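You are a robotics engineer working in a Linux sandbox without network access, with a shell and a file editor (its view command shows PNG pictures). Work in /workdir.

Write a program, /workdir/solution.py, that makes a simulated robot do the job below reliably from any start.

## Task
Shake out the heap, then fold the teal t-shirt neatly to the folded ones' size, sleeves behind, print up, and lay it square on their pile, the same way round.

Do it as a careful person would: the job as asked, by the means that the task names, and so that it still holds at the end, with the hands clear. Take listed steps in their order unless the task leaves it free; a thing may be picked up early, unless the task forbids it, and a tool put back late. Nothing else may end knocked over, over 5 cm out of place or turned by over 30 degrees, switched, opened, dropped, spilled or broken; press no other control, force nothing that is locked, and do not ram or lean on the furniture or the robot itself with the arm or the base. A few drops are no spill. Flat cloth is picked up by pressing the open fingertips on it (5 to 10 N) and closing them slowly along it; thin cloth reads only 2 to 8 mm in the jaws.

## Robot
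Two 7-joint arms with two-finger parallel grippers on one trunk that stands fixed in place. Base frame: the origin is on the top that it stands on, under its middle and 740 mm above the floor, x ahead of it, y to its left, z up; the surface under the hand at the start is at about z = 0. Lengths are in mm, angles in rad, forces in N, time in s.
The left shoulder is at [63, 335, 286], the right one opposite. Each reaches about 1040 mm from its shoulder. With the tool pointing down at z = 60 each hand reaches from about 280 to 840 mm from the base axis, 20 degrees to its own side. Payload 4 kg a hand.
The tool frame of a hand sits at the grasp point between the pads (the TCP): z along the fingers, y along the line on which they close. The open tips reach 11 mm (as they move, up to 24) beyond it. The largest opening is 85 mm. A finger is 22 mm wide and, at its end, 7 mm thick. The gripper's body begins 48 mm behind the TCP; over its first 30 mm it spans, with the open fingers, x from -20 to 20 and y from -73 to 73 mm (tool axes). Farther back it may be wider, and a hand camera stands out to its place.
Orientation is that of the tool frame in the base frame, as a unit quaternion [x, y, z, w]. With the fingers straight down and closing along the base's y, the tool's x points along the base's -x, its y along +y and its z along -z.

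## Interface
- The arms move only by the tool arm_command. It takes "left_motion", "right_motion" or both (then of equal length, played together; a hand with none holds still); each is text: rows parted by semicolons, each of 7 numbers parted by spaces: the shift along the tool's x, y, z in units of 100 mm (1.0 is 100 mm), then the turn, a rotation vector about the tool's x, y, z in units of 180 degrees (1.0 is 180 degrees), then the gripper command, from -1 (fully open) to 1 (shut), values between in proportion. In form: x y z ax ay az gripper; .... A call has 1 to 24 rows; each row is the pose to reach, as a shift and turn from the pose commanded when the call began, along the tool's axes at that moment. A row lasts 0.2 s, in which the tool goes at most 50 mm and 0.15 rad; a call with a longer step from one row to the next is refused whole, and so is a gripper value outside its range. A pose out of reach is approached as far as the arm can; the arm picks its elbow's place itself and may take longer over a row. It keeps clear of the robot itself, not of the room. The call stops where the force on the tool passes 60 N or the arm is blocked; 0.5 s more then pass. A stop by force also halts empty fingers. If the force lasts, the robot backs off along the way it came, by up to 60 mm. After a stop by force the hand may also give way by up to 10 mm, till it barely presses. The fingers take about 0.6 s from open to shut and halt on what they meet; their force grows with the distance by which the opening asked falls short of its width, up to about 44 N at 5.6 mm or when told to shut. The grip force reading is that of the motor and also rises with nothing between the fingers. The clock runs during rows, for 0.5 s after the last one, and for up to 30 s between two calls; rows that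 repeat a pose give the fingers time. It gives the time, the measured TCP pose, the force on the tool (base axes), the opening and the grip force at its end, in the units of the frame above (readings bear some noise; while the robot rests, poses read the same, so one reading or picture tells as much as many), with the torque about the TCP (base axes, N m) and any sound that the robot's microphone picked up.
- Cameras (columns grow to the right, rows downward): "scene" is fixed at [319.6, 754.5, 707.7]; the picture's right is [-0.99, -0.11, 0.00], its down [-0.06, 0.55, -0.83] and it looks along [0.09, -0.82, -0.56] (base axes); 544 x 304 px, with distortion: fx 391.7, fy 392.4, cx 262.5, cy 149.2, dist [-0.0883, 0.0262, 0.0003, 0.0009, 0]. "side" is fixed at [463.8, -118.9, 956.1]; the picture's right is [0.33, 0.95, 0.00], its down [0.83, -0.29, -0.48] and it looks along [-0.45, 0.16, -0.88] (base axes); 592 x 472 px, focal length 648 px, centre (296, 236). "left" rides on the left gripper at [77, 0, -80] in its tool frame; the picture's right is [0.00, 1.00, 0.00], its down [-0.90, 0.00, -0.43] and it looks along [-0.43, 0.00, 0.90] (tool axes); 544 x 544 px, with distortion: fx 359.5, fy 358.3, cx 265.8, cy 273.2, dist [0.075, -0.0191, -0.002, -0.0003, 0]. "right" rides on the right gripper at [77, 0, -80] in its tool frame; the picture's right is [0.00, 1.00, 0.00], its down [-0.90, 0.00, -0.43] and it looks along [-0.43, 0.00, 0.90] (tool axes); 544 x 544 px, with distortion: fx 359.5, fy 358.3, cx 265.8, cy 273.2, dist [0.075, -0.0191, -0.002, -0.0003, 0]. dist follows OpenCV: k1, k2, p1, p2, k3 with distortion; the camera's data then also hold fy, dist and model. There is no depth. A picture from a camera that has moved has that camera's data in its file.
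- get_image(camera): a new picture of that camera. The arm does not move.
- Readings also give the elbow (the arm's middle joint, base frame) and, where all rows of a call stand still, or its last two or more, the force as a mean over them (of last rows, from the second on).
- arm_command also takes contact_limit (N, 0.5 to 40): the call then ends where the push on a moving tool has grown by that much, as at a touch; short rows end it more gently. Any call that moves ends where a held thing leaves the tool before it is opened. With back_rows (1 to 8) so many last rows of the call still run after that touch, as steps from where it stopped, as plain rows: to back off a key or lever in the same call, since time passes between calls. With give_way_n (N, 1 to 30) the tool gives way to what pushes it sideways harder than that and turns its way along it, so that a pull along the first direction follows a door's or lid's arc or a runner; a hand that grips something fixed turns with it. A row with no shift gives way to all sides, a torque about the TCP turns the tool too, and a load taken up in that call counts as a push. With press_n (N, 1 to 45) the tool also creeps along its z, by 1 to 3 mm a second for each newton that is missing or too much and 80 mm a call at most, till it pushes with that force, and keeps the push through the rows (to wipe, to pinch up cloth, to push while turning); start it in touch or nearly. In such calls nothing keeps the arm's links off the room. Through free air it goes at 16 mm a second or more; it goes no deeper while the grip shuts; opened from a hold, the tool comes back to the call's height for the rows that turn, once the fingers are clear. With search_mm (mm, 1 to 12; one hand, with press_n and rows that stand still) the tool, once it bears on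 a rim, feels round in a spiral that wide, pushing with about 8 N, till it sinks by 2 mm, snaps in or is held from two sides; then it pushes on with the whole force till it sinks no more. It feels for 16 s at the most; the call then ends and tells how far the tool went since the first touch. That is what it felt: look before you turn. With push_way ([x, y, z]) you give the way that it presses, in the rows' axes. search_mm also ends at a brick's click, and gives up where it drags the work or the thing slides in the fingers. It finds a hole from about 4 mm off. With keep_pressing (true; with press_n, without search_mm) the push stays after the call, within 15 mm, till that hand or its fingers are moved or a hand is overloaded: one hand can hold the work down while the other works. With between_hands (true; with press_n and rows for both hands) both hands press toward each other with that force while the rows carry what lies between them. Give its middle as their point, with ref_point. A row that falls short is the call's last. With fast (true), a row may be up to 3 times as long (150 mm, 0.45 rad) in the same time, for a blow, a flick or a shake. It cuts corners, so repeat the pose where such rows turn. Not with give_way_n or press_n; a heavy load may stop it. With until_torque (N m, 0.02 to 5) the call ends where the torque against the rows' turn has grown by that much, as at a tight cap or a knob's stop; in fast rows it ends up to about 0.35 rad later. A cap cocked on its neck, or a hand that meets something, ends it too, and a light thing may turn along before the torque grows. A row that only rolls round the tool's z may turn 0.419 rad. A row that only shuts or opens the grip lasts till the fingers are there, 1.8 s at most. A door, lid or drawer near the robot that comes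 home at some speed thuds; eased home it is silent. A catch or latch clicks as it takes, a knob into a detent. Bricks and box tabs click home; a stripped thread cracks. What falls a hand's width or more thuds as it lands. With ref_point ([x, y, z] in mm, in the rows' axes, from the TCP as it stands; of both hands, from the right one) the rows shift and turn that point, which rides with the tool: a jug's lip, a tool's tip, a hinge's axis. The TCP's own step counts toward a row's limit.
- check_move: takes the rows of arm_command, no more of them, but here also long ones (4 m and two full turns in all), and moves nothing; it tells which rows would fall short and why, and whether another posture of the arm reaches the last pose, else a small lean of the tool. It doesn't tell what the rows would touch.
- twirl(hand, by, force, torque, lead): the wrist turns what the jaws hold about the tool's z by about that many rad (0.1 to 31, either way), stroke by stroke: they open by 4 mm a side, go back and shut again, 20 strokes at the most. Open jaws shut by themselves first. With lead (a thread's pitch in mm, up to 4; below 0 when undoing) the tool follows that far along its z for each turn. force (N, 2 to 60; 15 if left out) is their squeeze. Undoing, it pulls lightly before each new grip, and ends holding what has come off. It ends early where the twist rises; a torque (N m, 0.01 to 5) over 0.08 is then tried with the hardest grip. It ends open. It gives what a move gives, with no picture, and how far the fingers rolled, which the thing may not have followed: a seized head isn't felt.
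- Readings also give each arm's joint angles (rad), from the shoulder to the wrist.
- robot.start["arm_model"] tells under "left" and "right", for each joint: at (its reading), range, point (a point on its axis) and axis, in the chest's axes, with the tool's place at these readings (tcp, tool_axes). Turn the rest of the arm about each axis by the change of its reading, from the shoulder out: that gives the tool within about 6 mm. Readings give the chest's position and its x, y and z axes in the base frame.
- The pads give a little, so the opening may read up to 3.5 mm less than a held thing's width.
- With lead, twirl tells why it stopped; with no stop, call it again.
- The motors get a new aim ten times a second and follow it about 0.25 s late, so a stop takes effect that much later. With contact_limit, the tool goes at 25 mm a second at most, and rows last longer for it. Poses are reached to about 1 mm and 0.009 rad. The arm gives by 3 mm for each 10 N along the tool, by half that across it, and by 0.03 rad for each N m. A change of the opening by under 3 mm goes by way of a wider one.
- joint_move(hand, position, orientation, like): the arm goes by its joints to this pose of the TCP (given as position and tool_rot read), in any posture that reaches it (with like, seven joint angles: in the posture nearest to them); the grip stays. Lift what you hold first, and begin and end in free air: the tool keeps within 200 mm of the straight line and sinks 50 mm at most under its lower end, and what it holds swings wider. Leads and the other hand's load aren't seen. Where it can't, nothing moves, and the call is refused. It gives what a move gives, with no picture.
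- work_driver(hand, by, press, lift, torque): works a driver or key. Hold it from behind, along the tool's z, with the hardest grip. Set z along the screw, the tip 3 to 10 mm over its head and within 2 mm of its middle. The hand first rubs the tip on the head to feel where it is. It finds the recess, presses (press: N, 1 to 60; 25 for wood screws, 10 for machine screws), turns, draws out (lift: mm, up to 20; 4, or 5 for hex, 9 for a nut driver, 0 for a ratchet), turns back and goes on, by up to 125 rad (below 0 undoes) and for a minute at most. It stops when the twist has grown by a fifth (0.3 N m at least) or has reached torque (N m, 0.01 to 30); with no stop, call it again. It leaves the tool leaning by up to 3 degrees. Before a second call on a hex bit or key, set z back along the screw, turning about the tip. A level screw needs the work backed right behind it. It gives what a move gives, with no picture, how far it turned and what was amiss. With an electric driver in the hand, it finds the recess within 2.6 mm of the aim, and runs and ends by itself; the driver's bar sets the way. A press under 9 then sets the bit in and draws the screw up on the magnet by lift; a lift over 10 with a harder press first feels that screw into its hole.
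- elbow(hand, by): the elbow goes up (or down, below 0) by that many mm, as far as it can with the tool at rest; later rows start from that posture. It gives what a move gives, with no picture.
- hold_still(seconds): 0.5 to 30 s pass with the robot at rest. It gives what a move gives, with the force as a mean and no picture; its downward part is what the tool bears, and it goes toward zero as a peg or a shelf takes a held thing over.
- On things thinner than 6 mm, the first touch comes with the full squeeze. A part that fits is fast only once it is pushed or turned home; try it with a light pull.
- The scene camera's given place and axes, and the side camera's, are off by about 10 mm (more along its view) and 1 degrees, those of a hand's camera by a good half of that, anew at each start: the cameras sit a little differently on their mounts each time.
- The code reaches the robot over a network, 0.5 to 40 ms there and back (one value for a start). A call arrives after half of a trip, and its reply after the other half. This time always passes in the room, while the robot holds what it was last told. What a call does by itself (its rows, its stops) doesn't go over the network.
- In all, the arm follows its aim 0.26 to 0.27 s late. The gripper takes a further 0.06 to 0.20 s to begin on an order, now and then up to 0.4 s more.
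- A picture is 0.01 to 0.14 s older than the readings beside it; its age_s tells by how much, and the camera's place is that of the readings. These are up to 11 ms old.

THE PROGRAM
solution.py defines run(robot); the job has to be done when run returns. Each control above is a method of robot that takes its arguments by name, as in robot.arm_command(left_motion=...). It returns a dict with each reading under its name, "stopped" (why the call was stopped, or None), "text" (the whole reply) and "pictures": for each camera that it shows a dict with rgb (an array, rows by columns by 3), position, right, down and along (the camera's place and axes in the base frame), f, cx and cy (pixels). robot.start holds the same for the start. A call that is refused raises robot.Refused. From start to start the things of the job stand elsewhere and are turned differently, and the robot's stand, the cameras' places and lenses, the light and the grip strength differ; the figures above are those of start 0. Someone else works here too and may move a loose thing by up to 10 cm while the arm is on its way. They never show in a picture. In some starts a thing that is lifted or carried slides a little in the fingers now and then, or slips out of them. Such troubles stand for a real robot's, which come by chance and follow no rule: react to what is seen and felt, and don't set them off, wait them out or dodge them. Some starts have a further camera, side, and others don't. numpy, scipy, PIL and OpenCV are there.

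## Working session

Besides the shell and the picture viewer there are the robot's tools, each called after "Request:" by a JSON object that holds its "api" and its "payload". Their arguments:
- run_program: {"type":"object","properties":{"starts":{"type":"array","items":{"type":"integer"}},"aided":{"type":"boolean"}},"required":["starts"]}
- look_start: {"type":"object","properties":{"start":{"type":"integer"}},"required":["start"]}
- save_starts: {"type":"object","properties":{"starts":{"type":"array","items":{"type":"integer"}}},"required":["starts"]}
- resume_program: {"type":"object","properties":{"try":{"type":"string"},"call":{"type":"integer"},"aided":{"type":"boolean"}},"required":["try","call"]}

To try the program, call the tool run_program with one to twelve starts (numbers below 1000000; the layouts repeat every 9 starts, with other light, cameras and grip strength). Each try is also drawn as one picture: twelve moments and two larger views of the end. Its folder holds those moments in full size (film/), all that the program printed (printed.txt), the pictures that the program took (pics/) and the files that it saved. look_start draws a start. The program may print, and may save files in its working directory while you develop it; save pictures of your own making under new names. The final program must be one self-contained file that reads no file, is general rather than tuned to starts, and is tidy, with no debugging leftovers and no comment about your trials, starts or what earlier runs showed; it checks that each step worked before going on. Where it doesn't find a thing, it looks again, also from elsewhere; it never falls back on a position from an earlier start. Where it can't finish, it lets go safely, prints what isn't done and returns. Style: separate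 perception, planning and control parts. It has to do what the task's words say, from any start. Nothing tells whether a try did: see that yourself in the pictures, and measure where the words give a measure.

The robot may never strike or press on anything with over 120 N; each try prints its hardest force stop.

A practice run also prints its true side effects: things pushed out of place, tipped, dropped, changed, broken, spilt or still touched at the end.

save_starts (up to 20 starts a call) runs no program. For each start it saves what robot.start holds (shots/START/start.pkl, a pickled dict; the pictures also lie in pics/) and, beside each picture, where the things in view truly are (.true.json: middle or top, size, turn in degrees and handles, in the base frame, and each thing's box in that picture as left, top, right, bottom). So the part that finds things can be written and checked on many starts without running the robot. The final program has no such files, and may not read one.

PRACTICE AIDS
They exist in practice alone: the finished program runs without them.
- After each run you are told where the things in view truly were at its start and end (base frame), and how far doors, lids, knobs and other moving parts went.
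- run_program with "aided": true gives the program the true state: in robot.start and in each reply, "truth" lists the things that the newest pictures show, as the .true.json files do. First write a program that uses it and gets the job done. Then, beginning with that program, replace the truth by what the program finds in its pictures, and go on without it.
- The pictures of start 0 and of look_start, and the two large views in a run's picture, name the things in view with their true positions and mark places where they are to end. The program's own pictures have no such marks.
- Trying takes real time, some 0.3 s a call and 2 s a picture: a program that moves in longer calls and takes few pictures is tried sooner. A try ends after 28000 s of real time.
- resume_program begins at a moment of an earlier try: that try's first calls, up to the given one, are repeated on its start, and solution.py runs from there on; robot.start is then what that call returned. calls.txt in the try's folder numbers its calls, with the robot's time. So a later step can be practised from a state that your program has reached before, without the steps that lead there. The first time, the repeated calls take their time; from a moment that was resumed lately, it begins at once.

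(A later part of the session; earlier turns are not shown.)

View /workdir/view/a.png

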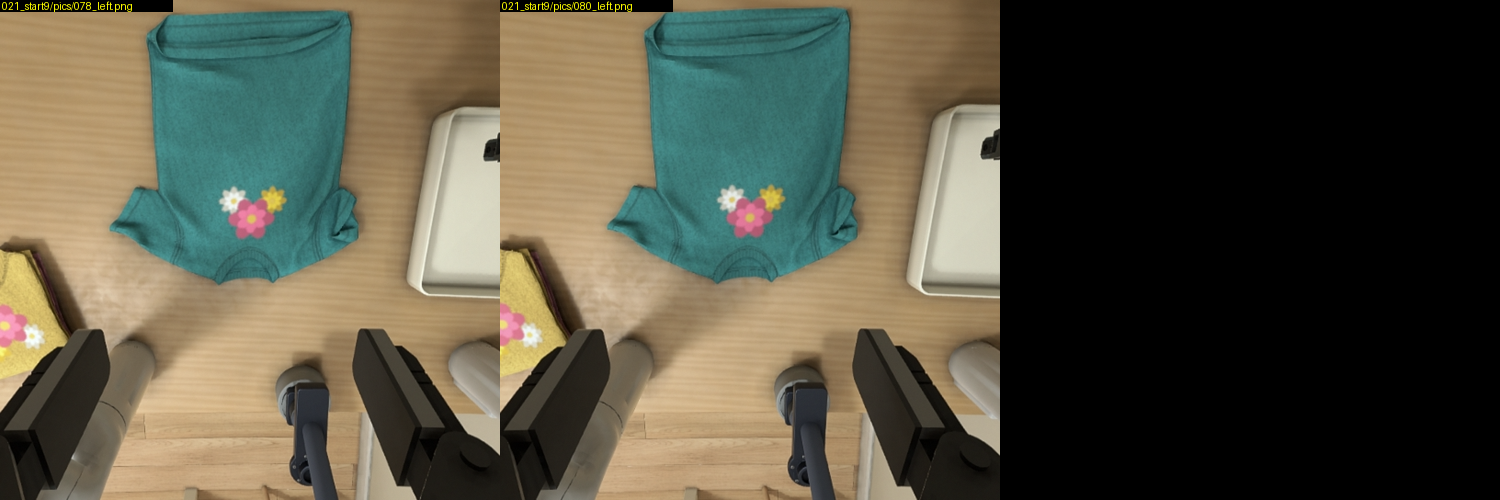

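```bash
cd /workdir && wc -l src/*.py && cat src/a_head.py src/b_see.py
```

```text
   46 src/a_head.py
  147 src/b_see.py
  171 src/b_shirt.py
  170 src/c_arms.py
  307 src/d_plan.py
   73 src/dev.py
   19 src/dev_draw.py
    6 src/dev_log.py
  143 src/e_control.py
  215 src/f_task.py
 1297 total
"""Shake out the teal t-shirt, fold it like the folded ones and lay it on their pile.

Lengths are in mm and angles in degrees, in the robot's base frame. A hand's pose is the
vector [x, y, z, yaw, lean_x, lean_y, opening]: at yaw -180 the jaws close along y and the hand
camera is on the far side; the lean tells which way and how far the wrist tips from upright.
"""
import itertools
from dataclasses import dataclass

import cv2
import numpy as np
from scipy import ndimage, optimize
from scipy.spatial.transform import Rotation

HANDS = ("left", "right")
SIDES = {"left": 1, "right": -1}


class Trouble(Exception):
    """A step did not work as planned."""


class Missed(Trouble):
    """A pinch caught no cloth; the shirt still lies as it did."""


def heading(angle):
    return np.array([np.cos(np.radians(angle)), np.sin(np.radians(angle))])


def bearing(vector):
    return float(np.degrees(np.arctan2(vector[1], vector[0])))


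def wrap(angle, period=360):
    return (angle + period / 2) % period - period / 2


def across(vector):
    return np.array([-vector[1], vector[0]])


def distance(a, b):
    return float(np.linalg.norm(np.subtract(a, b)))


# ------------------------------------------------------------------ perception: pictures

CELL = 2.0
MAP_ORIGIN = np.array([-100.0, -440.0])
MAP_POINTS = MAP_ORIGIN + CELL * np.moveaxis(np.indices((420, 600)), 0, -1)
MOUNT_SPREAD = np.array([3, 3, 7, 0.006, 0.006, 0.006])


class View:
    """A picture of the hand camera; mount corrects the camera's place and turn on the hand."""

    def __init__(self, picture, mount=(0,) * 6):
        axes = np.array([picture["right"], picture["down"], picture["along"]], float).T
        self.position = picture["position"] + axes @ mount[:3]
        self.axes = axes @ Rotation.from_rotvec(mount[3:]).as_matrix()
        self.focal = np.array([picture["f"], picture.get("fy", picture["f"])])
        self.middle = np.array([picture["cx"], picture["cy"]])
        self.distortion = np.array(picture.get("dist", np.zeros(5)), float)
        self.rgb = picture["rgb"]

    def slopes(self, points, z):
        local = (np.insert(np.asarray(points, float), 2, z, axis=-1) - self.position) @ self.axes
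        return np.clip(local[..., :2] / np.maximum(local[..., 2:], 1), -1.2, 1.2)

    def pixels(self, points, z):
        x, y = np.moveaxis(self.slopes(points, z), -1, 0)
        k1, k2, p1, p2, k3 = self.distortion
        r2 = x * x + y * y
        radial = 1 + r2 * (k1 + r2 * (k2 + r2 * k3))
        bent = np.stack([x * radial + 2 * p1 * x * y + p2 * (r2 + 2 * x * x),
                         y * radial + 2 * p2 * x * y + p1 * (r2 + 2 * y * y)], -1)
        return bent * self.focal + self.middle

    def on_plane(self, pixel, z):
        slopes = cv2.undistortPoints((np.reshape(pixel, (1, 1, 2)) - self.middle) / self.focal,
                                     np.eye(3), self.distortion)
        ray = self.axes @ np.r_[slopes.ravel(), 1]
        return (self.position + ray * (z - self.position[2]) / ray[2])[:2]

    def sees(self, points, z):
        """Which points are in the picture and not where the open fingers show."""
        pixels, slopes = self.pixels(points, z), self.slopes(points, z)
        inside = ((pixels > 2) & (pixels < np.array(self.rgb.shape[1::-1]) - 3)).all(-1)
        return inside & ((slopes[..., 1] < 0.12) | (np.abs(slopes[..., 0]) < 0.3)) & (slopes[..., 1] < 0.65)

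    def top_view(self, z):
        """The colours on the plane at height z as a map, and which of its cells were seen."""
        pixels = self.pixels(MAP_POINTS, z).astype(np.float32)
        smooth = cv2.GaussianBlur(self.rgb.astype(np.float32), (0, 0), 0.6)
        return cv2.remap(smooth, pixels, None, cv2.INTER_LINEAR), self.sees(MAP_POINTS, z)


def is_teal(colours):
    red, green, blue = np.moveaxis(colours.astype(np.float32), -1, 0)
    return (green > 1.22 * red + 4) & (blue < 1.5 * green)


def is_pink(colours):
    red, green, blue = np.moveaxis(colours.astype(np.float32), -1, 0)
    return (red > 1.25 * green + 10) & (blue > 0.88 * green)


def largest_part(mask):
    labels, count = ndimage.label(mask)
    if not count:
        return mask
    return ndimage.binary_fill_holes(labels == 1 + np.bincount(labels.ravel())[1:].argmax())


def flower_pixel(view):
    """The middle of the print's round pink flower in the picture, or None."""
    pink = ndimage.binary_fill_holes(is_pink(cv2.GaussianBlur(view.rgb, (0, 0), 1)))
    pixels = np.argwhere(largest_part(ndimage.binary_opening(pink, iterations=5)))[:, ::-1]
    if len(pixels) < 400:
        return None
    small, large = np.linalg.eigvalsh(np.cov(pixels.T))
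    return pixels.mean(0) if small > 0.5 * large else None


def calibrate(pictures):
    """The camera's mount and the flower's place, from pictures of the pile taken all round."""
    sightings = [(picture, flower_pixel(View(picture))) for picture in pictures]
    sightings = [(picture, pixel) for picture, pixel in sightings if pixel is not None]
    if len(sightings) < 3:
        return None

    def errors(guess):
        mount, flower = guess[:6] * MOUNT_SPREAD, guess[6:]
        misses = [View(picture, mount).pixels(flower[:2], flower[2]) - pixel for picture, pixel in sightings]
        return np.r_[np.ravel(misses) / 0.5, guess[:6]]

    first = View(sightings[0][0]).on_plane(sightings[0][1], 0)
    found = optimize.least_squares(errors, np.r_[np.zeros(6), first, 0])
    return (found.x[:6] * MOUNT_SPREAD, found.x[6:]) if found.cost < 25 else None


@dataclass
class Box:
    """A rectangle on the table; length runs along its angle."""
    centre: np.ndarray
    angle: float
    length: float
    width: float

    def point(self, along, aside=0):
        return self.centre + along * heading(self.angle) + aside * heading(self.angle + 90)

    def local(self, points):
        return (points - self.centre) @ np.array([heading(self.angle), heading(self.angle + 90)]).T


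def fit_box(mask, rough_angle):
    """The box of a folded shirt, squared by its two long sides."""
    points = MAP_POINTS[mask]
    box = Box(points.mean(0), rough_angle, 0, 0)
    for _ in range(4):
        along, aside = box.local(points).T
        low, high = np.percentile(along, [0.3, 99.7])
        levels = np.linspace(low, high, 21)[3:-4]
        sides = np.array([np.percentile(aside[np.abs(along - level) < 4], [0.5, 99.5]) for level in levels])
        slope, _ = np.polyfit(levels, sides.mean(1), 1)
        box = Box(box.point((low + high) / 2, np.median(sides.mean(1))), box.angle + np.degrees(np.arctan(slope)),
                  high - low + CELL, np.median(np.diff(sides)) + CELL)
    return box


def find_pile(view, top):
    """The top folded shirt as a box whose angle points to the neck, or None."""
    pixel = flower_pixel(view)
    if pixel is None:
        return None
    flower = view.on_plane(pixel, top)
    colours, seen = view.top_view(top)
    red, green, blue = np.moveaxis(np.log(colours + 8), -1, 0)
    tint = cv2.GaussianBlur(np.dstack([red - green, blue - green]), (0, 0), 0.7)
    radius = np.linalg.norm(MAP_POINTS - flower, axis=-1)
    cloth = np.median(tint[seen & (radius > 45) & (radius < 80)], axis=0)
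    table = np.median(tint[seen & (radius > 180) & (radius < 260)], axis=0)
    like_cloth = np.linalg.norm(tint - cloth, axis=-1) < 0.55 * distance(cloth, table)
    mask = largest_part(ndimage.binary_opening(like_cloth & seen | (radius < 70), iterations=2))
    if (ndimage.binary_dilation(mask, iterations=2) & ~seen).any():
        return None
    _, _, angle = cv2.minAreaRect(MAP_POINTS[mask][:, :2].astype(np.float32))
    to_neck = bearing(MAP_POINTS[mask].mean(0) - flower)
    return fit_box(mask, to_neck + wrap(angle - to_neck, 90))
```

```bash
cd /workdir && cat src/b_shirt.py
```

```text
# ------------------------------------------------------------------ perception: the shirt

# The shirt's cut as (along, aside) from the middle of its hem; the other half mirrors it.
CUT = {"hem": (0, 161), "armpit": (263, 161), "cuff": (250, 205), "sleeve": (345, 245),
       "shoulder": (397, 133), "collar": (437, 52), "nape": (422, 0)}
CUT_MIDDLE = np.array([220.0, 0.0])
CUT_FLOWER = np.array([308.0, 0.0])
CUT_ORIGIN = np.array([-500.0, -700.0])


def depth_map(mask, cell):
    """Distance from the mask's outline, positive inside."""
    inside, outside = (cv2.distanceTransform(part.astype(np.uint8), cv2.DIST_L2, 5) for part in (mask, ~mask))
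    return cell * np.where(mask, inside - 0.5, 0.5 - outside)


def look_up(grid, origin, cell, points):
    return ndimage.map_coordinates(grid, np.moveaxis((points - origin) / cell, -1, 0), order=1, mode="nearest")


def draw_cut():
    half = np.array(list(CUT.values()), float)
    outline = (np.r_[half, half[::-1] * [1, -1]] - CUT_ORIGIN) / CELL
    return cv2.fillPoly(np.zeros((700, 700), np.uint8), [np.int32(outline[:, ::-1].round())], 1) > 0


CUT_MASK = draw_cut()
CUT_AREA = CUT_MASK.sum() * CELL ** 2
CUT_DEPTH = depth_map(CUT_MASK, CELL)


def cut_depth(points):
    return look_up(CUT_DEPTH, CUT_ORIGIN, CELL, points)


@dataclass
class Corner:
    point: np.ndarray
    inward: np.ndarray
    angle: float


class Outline:
    """The shirt's silhouette on the table map, its corners, and what shows of its pink flower."""

    def __init__(self, mask, pink):
        self.mask = mask
        self.points = MAP_POINTS[mask]
        self.centre = self.points.mean(0)
        self.cover = len(self.points) * CELL ** 2 / CUT_AREA
        self.depths = depth_map(mask, CELL)
        self.flower_area = (pink & mask).sum() * CELL ** 2
        self.flower = MAP_POINTS[pink & mask].mean(0) if self.flower_area > 300 else None
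        contours, _ = cv2.findContours(mask.astype(np.uint8), cv2.RETR_EXTERNAL, cv2.CHAIN_APPROX_NONE)
        ring = MAP_ORIGIN + CELL * max(contours, key=len)[:, 0, ::-1]
        ring = np.r_[ring, ring[:1]]
        run = np.r_[0, np.cumsum(np.linalg.norm(np.diff(ring, axis=0), axis=1))]
        self.edge = np.stack([np.interp(np.arange(0, run[-1], CELL), run, axis) for axis in ring.T], 1)
        self.span = 2 * cv2.minEnclosingCircle(self.edge.astype(np.float32))[1]
        self.corners = self.find_corners()

    def depth(self, points):
        return look_up(self.depths, MAP_ORIGIN, CELL, np.atleast_2d(points))

    def find_corners(self, reach=15):
        legs = [np.roll(self.edge, step, 0) - self.edge for step in (reach, -reach)]
        back, ahead = (leg / np.maximum(np.linalg.norm(leg, axis=1, keepdims=True), 1e-6) for leg in legs)
        angles = np.degrees(np.arccos(np.clip((back * ahead).sum(1), -1, 1)))
        inward = (back + ahead) / np.maximum(np.linalg.norm(back + ahead, axis=1, keepdims=True), 1e-6)
        angles[self.depth(self.edge + 10 * inward) < 1] = 180
        angles = ndimage.gaussian_filter1d(angles, 1, mode="wrap")
        tips = (angles == ndimage.minimum_filter1d(angles, 2 * reach + 1, mode="wrap")) & (angles < 150)
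        return [Corner(self.edge[k], inward[k], angles[k]) for k in np.flatnonzero(tips)]


def find_shirt(views, z):
    """The shirt's outline from one or more views, and the points where it may go on unseen."""
    teal = pink = seen = np.zeros(MAP_POINTS.shape[:2], bool)
    for view in views:
        colours, visible = view.top_view(z)
        teal = teal | is_teal(colours) & visible & ~seen
        pink = pink | is_pink(colours) & visible & ~seen
        seen = seen | visible
    teal = largest_part(ndimage.binary_opening(teal))
    if teal.sum() * CELL ** 2 < 0.03 * CUT_AREA:
        return None, []
    pink = ndimage.binary_opening(pink, iterations=2) & ndimage.binary_closing(
        teal, np.ones((9, 9)), iterations=4)
    mask = largest_part(teal | ndimage.binary_dilation(pink, iterations=2))
    return Outline(mask, pink), MAP_POINTS[ndimage.binary_dilation(mask) & ~seen]


@dataclass
class Layout:
    """The cut laid over a silhouette, folded once along a line given by its normal and offset."""
    frame: Box
    normal: float
    offset: float
    match: float = 0.0

    def beyond(self, cut_points):
        return (cut_points - CUT_MIDDLE) @ heading(self.normal) - self.offset

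    def mirrored(self, cut_points):
        return cut_points - 2 * self.beyond(cut_points)[..., None] * heading(self.normal)

    def depth(self, points):
        local = self.frame.local(points)
        return np.minimum(-self.beyond(local), np.maximum(cut_depth(local), cut_depth(self.mirrored(local))))

    def place(self, cut_point):
        cut_point = np.array(cut_point, float)
        return self.frame.point(*(self.mirrored(cut_point) if self.beyond(cut_point) > 0 else cut_point))

    def overlap(self, cut_point):
        """How deep this point of the cut lies in the other layer; below 0 where it lies alone."""
        return float(cut_depth(self.mirrored(np.array([cut_point], float)))[0])


class LayoutFinder:
    """Matches silhouettes against the cut, flat or folded once."""
    RADII = np.arange(6, 340, 12)[:, None]
    POLAR = RADII[..., None] * heading(np.arange(0, 360, 5)).T
    NO_FOLD = 600

    def __init__(self):
        grid = np.moveaxis(np.mgrid[-200:640:12, -420:420:12], 0, -1).astype(float)
        folds = [(0, self.NO_FOLD), *itertools.product(range(0, 360, 15), range(0, 220, 25))]
        self.layouts = [Layout(Box(np.zeros(2), 0, 0, 0), *fold) for fold in folds]
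        self.centres = [grid[layout.depth(grid) > 0].mean(0) for layout in self.layouts]
        shapes = np.array([layout.depth(centre + self.POLAR) > 0
                           for layout, centre in zip(self.layouts, self.centres)]) * self.RADII
        self.sizes = shapes.sum((1, 2))
        self.spectra = np.fft.rfft(shapes).conj()

    def find(self, outline):
        shape = outline.depth(outline.centre + self.POLAR) > 0
        shared = np.fft.irfft((self.spectra * np.fft.rfft(shape)).sum(1))
        matches = shared / (self.sizes[:, None] + (shape * self.RADII).sum() - shared)
        near = MAP_POINTS[::5, ::5][outline.depths[::5, ::5] > -70]
        found = []
        for k in {0, *np.argsort(-matches.max(1))[:8]}:
            angle = 5 * matches[k].argmax()
            origin = Box(outline.centre, angle, 0, 0).point(*-self.centres[k])
            guess = [*origin, angle, self.layouts[k].normal, self.layouts[k].offset]
            found.append(self.refine(guess, near, outline))
        return max(found, key=lambda layout: layout.match + 0.04 * (layout.offset == self.NO_FOLD))

    @staticmethod
    def refine(guess, points, outline):
        seen = np.tanh(outline.depth(points) / 15)

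        def build(values):
            return Layout(Box(values[:2], values[2], 0, 0), values[3], values[4])

        def errors(values):
            layout = build(values)
            misses = np.tanh(layout.depth(points) / 15) - seen
            if outline.flower is None:
                return misses
            return np.r_[misses, max(distance(layout.place(CUT_FLOWER), outline.flower) - 35, 0) / 8]

        result = optimize.least_squares(errors, guess, x_scale=[4, 4, 1, 1, 4], ftol=2e-3, max_nfev=15)
        layout = build(result.x)
        inside = layout.depth(points) > 0
        layout.match = (inside & (seen > 0)).sum() / (inside | (seen > 0)).sum()
        if outline.flower is not None:
            layout.match -= result.fun[-1] / 50
        return layout
```

```bash
cd /workdir && cat src/c_arms.py src/d_plan.py
```

```text
# ------------------------------------------------------------------ planning: arms

FRONT_WALL, RIGHT_WALL = 728, -432
SHELF_EDGE = np.array([515, 685])
POLE = np.array([[20, 0, 50, 60], [-20, 0, 170, 35], [-60, 0, 290, 35], [-100, 0, 410, 35]])
HAND_BALLS = np.array([[0, 0, -10, 20], [0, 28, -65, 30], [0, -28, -65, 30], [0, 0, -125, 45],
                       [0, 0, -190, 45], [0, 0, -250, 48], [0, 0, -310, 50],
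                       [80, 0, -88, 22], [62, 0, -175, 32]])
FINGER_REACH = 24
ELBOW_BULGE = 48
ELBOW_Y = {"left": 335, "right": -225}


def pose(point, z, yaw=-180, lean=(0, 0), opening=0):
    return np.array([point[0], point[1], z, yaw, lean[0], lean[1], opening], float)


def tool_axes(poses):
    flat = np.radians(np.reshape(poses, (-1, 7)))
    zero = np.zeros(len(flat))
    tilt = Rotation.from_rotvec(np.c_[-flat[:, 5], flat[:, 4], zero])
    turn = Rotation.from_rotvec(np.c_[zero, zero, flat[:, 3]])
    axes = (tilt * turn).as_matrix() @ np.diag([-1.0, 1.0, -1.0])
    return axes.reshape(np.shape(poses)[:-1] + (3, 3))


def tips_at(point, z, yaw, lean, opening=0):
    """The pose that puts the fingertips at this point and height."""
    result = pose(point, z, yaw, lean, opening)
    result[:3] -= FINGER_REACH * tool_axes(result)[:, 2]
    return result


def shifted(start, shift, opening=None):
    result = np.array(start, float)
    result[:3] += shift
    if opening is not None:
        result[6] = opening
    return result


def legs(routes, first, end=None):
    return {hand: route[first:end] for hand, route in routes.items()}


def subdivide(routes, step, turn):
    """Fills in the hands' routes (arrays [..., waypoint, 7]) in step with each other."""
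    spans = {hand: np.diff(route, axis=-2) for hand, route in routes.items()}
    sizes = [np.maximum(np.linalg.norm(span[..., :3], axis=-1) / step,
                        np.linalg.norm(span[..., 3:6], axis=-1) / turn) for span in spans.values()]
    counts = np.max([size.reshape(-1, size.shape[-1]).max(0) for size in sizes], axis=0)
    counts = np.maximum(np.ceil(counts), 1).astype(int)
    leg = np.repeat(np.arange(len(counts)), counts)
    part = np.concatenate([np.arange(1, n + 1) / n for n in counts])[:, None]
    return {hand: routes[hand][..., leg, :] + part * spans[hand][..., leg, :] for hand in routes}


class Arm:
    """Kinematics of one arm, for many postures at once; its body is a chain of balls."""

    def __init__(self, model, chest):
        self.rest = np.array(model["at"])
        self.limits = np.array(model["range"]).T
        self.points = np.array(model["point"]) + chest
        self.axes = np.array(model["axis"]) / np.linalg.norm(model["axis"], axis=1)[:, None]
        self.skews = np.array([np.cross(np.eye(3), axis) for axis in self.axes])
        self.tcp = np.array(model["tcp"]) + chest
        self.tool = np.array(model["tool_axes"]).T
        self.radii = np.r_[[50] * 3, [48] * 6, [52], [44] * 3, HAND_BALLS[:, 3]]
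        self.bulge = ELBOW_BULGE * (np.arange(len(self.radii)) == 9)

    def forward(self, joints):
        turn = np.tile(np.eye(3), (len(joints), 1, 1))
        shift = np.zeros((len(joints), 3))
        points, axes = [], []
        for k, angle in enumerate((joints - self.rest).T[:, :, None, None]):
            points.append(turn @ self.points[k] + shift)
            axes.append(turn @ self.axes[k])
            skew = self.skews[k]
            turn = turn @ (np.eye(3) + np.sin(angle) * skew + (1 - np.cos(angle)) * (skew @ skew))
            shift = points[k] - turn @ self.points[k]
        return turn @ self.tcp + shift, turn @ self.tool, np.stack(points, 1), np.stack(axes, 1)

    def solve(self, joints, poses, rounds):
        """The nearest postures that reach the poses, and by how much they miss them."""
        wanted = tool_axes(poses)
        for left in range(rounds, -1, -1):
            tcp, tool, points, axes = self.forward(joints)
            twist = np.cross(tool, wanted, axis=1).sum(2) / 2
            error = np.c_[(poses[:, :3] - tcp) / 300, twist]
            if left:
                rates = np.concatenate([np.cross(axes, tcp[:, None] - points) / 300, axes], 2)
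                gram = rates.transpose(0, 2, 1) @ rates + 1e-3 * np.eye(6)
                change = (rates @ np.linalg.solve(gram, error[..., None]))[..., 0]
                change /= np.maximum(1, np.abs(change).max(1, keepdims=True) / 0.4)
                joints = np.clip(joints + change, self.limits[0] + 0.04, self.limits[1] - 0.04)
        return joints, 300 * np.linalg.norm(error, axis=1)

    def balls(self, joints):
        tcp, tool, points, _ = self.forward(joints)
        shoulder, elbow, wrist = (points[:, None, k] for k in (1, 3, 5))
        return np.concatenate([
            shoulder * [1, 1, 0] + np.array([50, 130, 210])[:, None] * [0, 0, 1],
            shoulder + np.linspace(0, 1, 7)[:, None] * (elbow - shoulder),
            elbow + np.linspace(0.25, 0.75, 3)[:, None] * (wrist - elbow),
            tcp[:, None] + HAND_BALLS[:, :3] @ tool.transpose(0, 2, 1)], 1)

    def follow(self, joints, paths):
        """Balls along each path [option, step, 7], and each path's least clearance from the room."""
        joints = np.tile(joints, (len(paths), 1))
        balls, reached = [], np.ones(len(paths), bool)
        for poses in paths.transpose(1, 0, 2):
            joints, miss = self.solve(joints, poses, 3)
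            reached &= miss < 6
            balls.append(self.balls(joints))
        balls = np.stack(balls, 1)
        shelf = np.linalg.norm(np.maximum(SHELF_EDGE - balls[..., ::2], 0), axis=-1)
        pole = (np.linalg.norm(balls[..., None, :] - POLE[:, :3], axis=-1) - POLE[:, 3]).min(-1)
        room = np.min([FRONT_WALL - balls[..., 0], balls[..., 1] - RIGHT_WALL - self.bulge, shelf, pole], 0)
        own = (np.linalg.norm(balls[:, :, 13:, None] - balls[:, :, None, :7], axis=-1)
               - self.radii[13:, None] - self.radii[:7]).min((1, 2, 3))
        clearance = np.minimum((room - self.radii).min((1, 2)), own)
        return balls, np.where(reached, clearance, -np.inf)

    def posture(self, target, elbow_y):
        """The posture for a pose in which the elbow stands on top, as near to this y as it can."""
        wrist = target[:3] + tool_axes(target) @ HAND_BALLS[6, :3]
        base = np.radians(bearing(wrist - self.points[1])) * self.axes[0, 2]
        seeds = np.array([[base + swivel, 0.4, -swivel, 1.6, 0, 1.1, 0] for swivel in np.linspace(-1, 1, 21)])
        joints, miss = self.solve(seeds, np.tile(target, (len(seeds), 1)), 30)
        return joints[np.argmin(np.abs(self.forward(joints)[2][:, 3, 1] - elbow_y) + 20 * miss)]


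class RoutePlanner:
    """Picks, out of several ways to do a move, the cheapest that keeps both arms clear."""

    def __init__(self, start):
        chest = np.array(start["chest position"], float)
        self.arms = {hand: Arm(start["arm_model"][hand], chest) for hand in HANDS}

    def choose(self, joints, poses, options):
        """options: for each moving hand a list of (cost, waypoints). Gives (cost, routes) or None."""
        length = len(next(iter(options.values()))[0][1])
        offered = {hand: options.get(hand, [(0, [poses[hand]] * length)]) for hand in HANDS}
        routes = {hand: np.array([[poses[hand], *way] for _, way in offered[hand]]) for hand in HANDS}
        paths = subdivide(routes, 50, 17)
        balls, clear, ranked = {}, {}, {}
        for hand in HANDS:
            balls[hand], clear[hand] = self.arms[hand].follow(joints[hand], paths[hand])
            costs = np.array([cost for cost, _ in offered[hand]]) + self.crowding(clear[hand])
            ranked[hand] = [(costs[k], k) for k in np.flatnonzero(clear[hand] > 0)]
        reach = self.arms["left"].radii[:, None] + self.arms["right"].radii
        best = None
        for (cost_l, i), (cost_r, j) in sorted(itertools.product(ranked["left"], ranked["right"]),
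                                               key=lambda pair: pair[0][0] + pair[1][0]):
            if best and best[0] <= cost_l + cost_r:
                break
            gaps = np.linalg.norm(balls["left"][i][:, :, None] - balls["right"][j][:, None], axis=-1)
            gap = (gaps - reach).min() - 5
            cost = cost_l + cost_r + self.crowding(gap)
            if gap > 0 and (best is None or cost < best[0]):
                picks = {"left": i, "right": j}
                best = cost, {hand: routes[hand][picks[hand], 1:] for hand in options}
        return best

    @staticmethod
    def crowding(clearance):
        return 1.5 * np.clip(25 - clearance, 0, 25)


# ------------------------------------------------------------------ planning: moves

UP = np.array([0, 0, 1.0])
PINCH_OPENING, BRUSH_OPENING = 30, 46
PARKED = pose((440, -160), 240, opening=PINCH_OPENING)
WORK_MIDDLE = np.array([410, 120])
HANG_X, HANG_Z = 360, 480
LAY_END_X = 588
WIDEST_HOLD = 540
PILE_PADDING = 9


@dataclass
class Grip:
    """A place to pinch: the jaws close along the axis, or turned from it by one of the turns."""
    point: np.ndarray
    axis: float
    top: float = 2
    turns: tuple = (0,)


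def camera_over(point, height, yaw=-180):
    """The pose in which the hand camera looks down on the point from this height."""
    result = pose(point, height, yaw, 13 * heading(yaw), 85)
    result[:3] -= tool_axes(result) @ [77, 0, -80]
    return result


def pinch_poses(grip):
    """(cost, pose just over the cloth) for every way of taking a grip; both tips land together."""
    for turn, half_turns in itertools.product(grip.turns, range(-2, 3)):
        yaw = wrap(grip.axis + turn - 90, 180) + 180 * half_turns
        for lean in (0, 10, -10, 18, -18, 26, -26) if -320 < yaw < -40 else ():
            cost = 0.5 * abs(turn) + 0.6 * abs(lean) + 0.03 * abs(yaw + 170)
            yield cost, tips_at(grip.point, grip.top + 10, yaw, lean * heading(yaw), PINCH_OPENING)


def backed_off(start, by, opening=None):
    return shifted(start, -by * tool_axes(start)[:, 2], opening)


def pick_and_carry(grip, carries):
    """Routes that come down on the grip and go on by each of carries(pose), with their costs."""
    return [(cost + extra, [backed_off(at, 80), at, *way])
            for cost, at in pinch_poses(grip) for extra, way in carries(at)]


def hold_middle(spread):
    return max(WORK_MIDDLE[1], spread / 2 - 90)


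def lift_options(grips):
    """Both hands take their grips and raise them side by side, the left hand to the left."""
    line = grips["left"].point - grips["right"].point
    spread, turn = np.linalg.norm(line), wrap(90 - bearing(line))

    def lift(side):
        def carries(at):
            yaw = np.clip(at[3] + turn, -280, -80)
            hanging = pose((HANG_X, hold_middle(spread) + side * spread / 2), HANG_Z, yaw)
            yield 0.3 * abs(yaw - at[3] - turn), [shifted(at, 70 * UP, 0), hanging]
        return carries

    return {hand: pick_and_carry(grips[hand], lift(side)) for hand, side in SIDES.items()}


def lay_options(held, first_x):
    """The hanging shirt touches down near the robot and is drawn out away from it. In the last
    three waypoints the opened fingers brush the edge that they held flat."""
    spread = held["left"][1] - held["right"][1]
    options = {}
    for hand, side in SIDES.items():
        y, yaw = hold_middle(spread) + side * spread / 2, held[hand][3]
        options[hand] = [(0.3 * (abs(inward) - back), [
            pose((first_x, y), HANG_Z + 5, yaw, (0, inward)),
            pose((first_x + 15, y), HANG_Z - 45, yaw, (0, inward)),
            pose((0.5 * (first_x + LAY_END_X), y), 215, yaw),
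            tips_at((LAY_END_X - 50, y), 30, yaw, (back, 0)),
            tips_at((LAY_END_X, y), 9, yaw, (back, 0)),
            *(tips_at((LAY_END_X + ahead, y), z - 0.45 * back, yaw, (back, 0), BRUSH_OPENING)
              for ahead, z in ((-4, 3), (30, 3), (55, 13)))])
            for inward, back in itertools.product((0, 12, -12), (0, -10, -20))]
    return options


def toss_options(grip):
    """The left hand alone takes a grip and raises the shirt clear of the table."""
    def carries(at):
        yield 0, [shifted(at, 130 * UP, 0), pose((400, 110), 400, -180, (-20, 0)),
                  pose((430, 110), 570, -180, (-45, 0))]
    return {"left": pick_and_carry(grip, carries)}


def trail_options():
    """The shirt that hangs from the left hand is drawn out in a line across the table."""
    return {"left": [(0, [pose((430, first_y), 480, -180, (-35, 0)), pose((430, 230), 170, -180, (-10, 0)),
                          tips_at((430, 410), 10, -180, (0, 0))]) for first_y in (-40, 0, 40)]}


def set_down_options(poses, holding):
    """Hands that still hold cloth lower it over the free middle of the table; the others give way."""
    options = {}
    for hand, side in SIDES.items():
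        start = poses[hand]
        if hand in holding:
            ends = [pose(start[:2] + share * (WORK_MIDDLE - start[:2]), 90, start[3]) for share in (1, 0.7, 0.4, 0)]
        else:
            ends = [shifted(start, (0, side * away, 0)) for away in (0, 80, 160)]
        options[hand] = [(10 * rank, [shifted(end, max(start[2] - end[2], 0) / 2 * UP), end])
                         for rank, end in enumerate(ends)]
    return options


def fold_options(grips, ends, rises, top):
    """Each hand carries its grip in an arch and sets it down at its end."""
    def arch(hand):
        def carries(at):
            for extra in [np.zeros(2), *(size * heading(way) for size in (10, 20) for way in (0, 90, 180, 270))]:
                start, end = shifted(at, -10 * UP, 0), tips_at(ends[hand], top + 6, at[3], at[4:6] + extra)
                yield 0.5 * np.linalg.norm(extra), [
                    shifted(start + (end - start) * (1 - np.cos(angle)) / 2, rises[hand] * np.sin(angle) * UP)
                    for angle in np.linspace(0, np.pi, 9)[1:]]
        return carries

    return {hand: pick_and_carry(grips[hand], arch(hand)) for hand in HANDS}


def raise_options(grips, package):
    """Both hands peel the folded shirt off the table by its folded edge."""
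    forward = np.r_[heading(package.angle), 0]

    def carries(at):
        if abs(at[3] + 90) < 60:
            yield 0, [shifted(at, along * forward + rise * UP, 0)
                      for along, rise in ((45, 95), (115, 205), (110, 270))]

    return {hand: pick_and_carry(grips[hand], carries) for hand in HANDS}


def stack_options(pile, top, spread, short):
    """The hanging package is laid on the pile neck first, short of home by that much. The last
    two waypoints take the empty hands away."""
    end = short - pile.length / 2 + 25
    steps = ((end + 200, top + 235), (end + 200, top + 190), (end + 85, top + 70), (end, top + 22))
    yaw = pile.angle - 90

    def way(side, first, last):
        leans = np.linspace(first, last, 4)[[0, 0, 2, 3]]
        down = [tips_at(pile.point(along, side * spread / 2), z, yaw, lean)
                for (along, z), lean in zip(steps, leans)]
        return [*down, backed_off(down[-1], 50, PINCH_OPENING), shifted(down[0], 0, PINCH_OPENING)]

    left = [(0.3 * lean, way(1, *[lean * heading(pile.angle + 90)] * 2)) for lean in (0, 8, 16, 24)]
    right = [(0.3 * (first + last), way(-1, first * heading(-105), last * heading(toward)))
             for first, last, toward in itertools.product((40, 48, 56, 64), (22, 30, 38), range(-90, -29, 15))]
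    return {"left": left, "right": right}


def drag_options(grip, shift):
    def carries(at):
        yield 0, [shifted(at, step, 0) for step in (4 * UP, np.r_[shift, 4], np.r_[shift, -4])]
    return {"left": pick_and_carry(grip, carries)}


# ------------------------------------------------------------------ planning: where to take hold

def both_ways(first, second):
    return [{"left": first, "right": second}, {"left": second, "right": first}]


def tip_grip(corner, axis, deeper):
    """A grip with both fingertips on the cloth of a corner."""
    return Grip(corner.point + (24 + deeper) * corner.inward, axis, 6, (0, 30, -30, 60, -60, 90))


def pair_grips(outline, pair, deeper):
    """Grips on two corners. Where an edge runs between them the jaws close across it and close
    to it, so that it stands up between them and comes to lie flat either way up."""
    grips = []
    for corner, other in (pair, pair[::-1]):
        line = bearing(other.point - corner.point)
        off_line = wrap(bearing(corner.inward) - line)
        inward = heading(line + 90 * np.sign(off_line))
        probes = corner.point + 19 * heading(line) + np.arange(20, -20, -1)[:, None] * inward
        outside = outline.depth(probes) < 0
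        if 65 < corner.angle < 125 and abs(abs(off_line) - corner.angle / 2) < 25 and outside[-1] > outside[0]:
            edge = probes[outside.argmax()]
            grips.append(Grip(edge + (15 + deeper) * inward, bearing(inward), 2, (0, 20, -20, 40, -40)))
        else:
            grips.append(tip_grip(corner, line + 90, deeper))
    return grips


def free_corners(outline, layout):
    """The silhouette's corners that are corners of the cut lying alone, by (name, side)."""
    found = {}
    if layout.match > 0.8:
        for name, side in itertools.product(("hem", "sleeve", "cuff", "shoulder"), (1, -1)):
            cut_point = np.array(CUT[name], float) * [1, side]
            beyond = layout.beyond(cut_point)
            if layout.overlap(cut_point) > -15 and not -30 < beyond < 60:
                continue
            place = layout.place(cut_point - beyond * heading(layout.normal) * (0 < beyond < 60))
            corner = min(outline.corners, key=lambda c: distance(c.point, place) + 0.2 * c.angle)
            if distance(corner.point, place) < 55:
                found[name, side] = corner
    return found


def hem_corners(corners):
    """The hem's corners as (the left one, the right one), looking toward the neck, or None."""
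    pair = [corners[key] for key in (("hem", 1), ("hem", -1)) if key in corners]
    if len(pair) < 2 or max(corner.angle for corner in pair) > 125:
        return None
    line = pair[0].point - pair[1].point
    if not 200 < np.linalg.norm(line) < 345:
        return None
    return pair if line @ across(pair[0].inward + pair[1].inward) > 0 else pair[::-1]


def print_is_up(outline, layout):
    """Whether the print side of the shirt's lower part is up; None if that does not show.
    A part that is folded over is taken to lie on top."""
    shows = outline.flower is not None
    if layout.beyond(np.zeros(2)) > 0 and layout.offset < 150:
        return None
    if layout.beyond(CUT_FLOWER) > -25:
        return not shows
    if layout.overlap(CUT_FLOWER) > 15:
        return True if outline.flower_area > 2000 else None
    return shows


def are_ends(points, ends):
    return len(ends) == 2 and all(min(distance(point, end) for end in ends) < 70 for point in points)


def promise(outline, pair, last_ends):
    """Sharp corners far apart are likely true corners; cloth on both sides of them hangs folded."""
    first, second = pair
    share = np.mean((outline.points - first.point) @ across(second.point - first.point) > 0)
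    return (distance(first.point, second.point) - 1.5 * (first.angle + second.angle)
            - 150 * min(share, 1 - share) - 300 * are_ends((first.point, second.point), last_ends))


def opening_holds(outline, layout, last_ends, deeper):
    """Two-handed holds that should open the shirt further, the most promising first. Each is a
    list of ways to share its grips between the hands. The hem comes first, taken so that the
    print will go down; a hold on one side brings the hem round to where that can be done."""
    corners = free_corners(outline, layout)
    hem = hem_corners(corners)
    if hem and not are_ends([corner.point for corner in hem], last_ends):
        ways = both_ways(*pair_grips(outline, hem, deeper))
        face = print_is_up(outline, layout)
        yield ways if face is None else [ways[not face]]
    tops = ("sleeve", "shoulder", "cuff")
    names = [(("hem", side), (top, side)) for top in tops for side in (1, -1)]
    names += [((top, 1), (other, -1)) for top in tops for other in tops]
    known = [(corners[first], corners[second]) for first, second in names if {first, second} <= corners.keys()]
    known = [pair for pair in known if not are_ends([corner.point for corner in pair], last_ends)]
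    others = sorted(itertools.combinations(outline.corners, 2), key=lambda pair: -promise(outline, pair, last_ends))
    for pair in known + others[:6]:
        if distance(pair[0].point, pair[1].point) > 190:
            yield both_ways(*pair_grips(outline, pair, deeper))


def lone_grips(outline, deeper):
    """Single grips, the sharpest and most outlying corner first."""
    ranked = sorted(outline.corners, key=lambda corner: corner.angle - 0.5 * distance(corner.point, outline.centre))
    return [tip_grip(corner, bearing(corner.inward), deeper) for corner in ranked]


def flat_frame(outline, layout):
    """If the shirt lies flat, print down and with its neck toward the robot: its frame, which
    starts in the middle of the hem. Otherwise None."""
    rough = layout.frame
    if layout.match < 0.88 or outline.flower is not None or abs(wrap(rough.angle - 180)) > 12:
        return None
    body = fit_box(outline.mask & (rough.local(MAP_POINTS)[..., 0] < 235), rough.angle)
    centre = rough.local(body.centre)
    frame = Box(rough.point(centre[0] - body.length / 2, centre[1]), rough.angle, 0, body.width)
    needed = [frame.point(along, side * aside) for side in (1, -1) for along, aside in (
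        (20, 0), (25, 70), (45, 135), (100, 140), (200, 142), (340, 150), (378, 115), (408, 52), (400, 0))]
    stray = cut_depth(frame.local(outline.points)).min()
    return frame if outline.depth(np.array(needed)).min() > -2 and stray > -30 else None


def side_grips(outline, frame, side, deeper):
    """Grips on one side edge of the flat shirt, at the hem and on the sleeve, or None."""
    def outermost(places):
        return next((frame.point(along, side * aside) for along, aside in places
                     if outline.depth(frame.point(along, side * aside))[0] > 12 + deeper), None)

    hem = outermost((24 + deeper, aside) for aside in range(170, 110, -2))
    sleeve = outermost((along, aside) for aside in range(200, 125, -4) for along in range(372, 335, -4))
    if hem is None or sleeve is None:
        return None
    axis = frame.angle + 90
    return Grip(hem, axis, 2, (0, 20, -20)), Grip(sleeve, axis, 2, (0, 20, -20, 40, -40))


def side_profile(outline, frame, side):
    """How far the silhouette reaches to one side of the frame, from the hem up to the shoulder."""
    along, aside = frame.local(outline.points).T
    return np.array([np.max(side * aside[np.abs(along - level) < 12], initial=0) for level in range(25, 390, 24)])
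```

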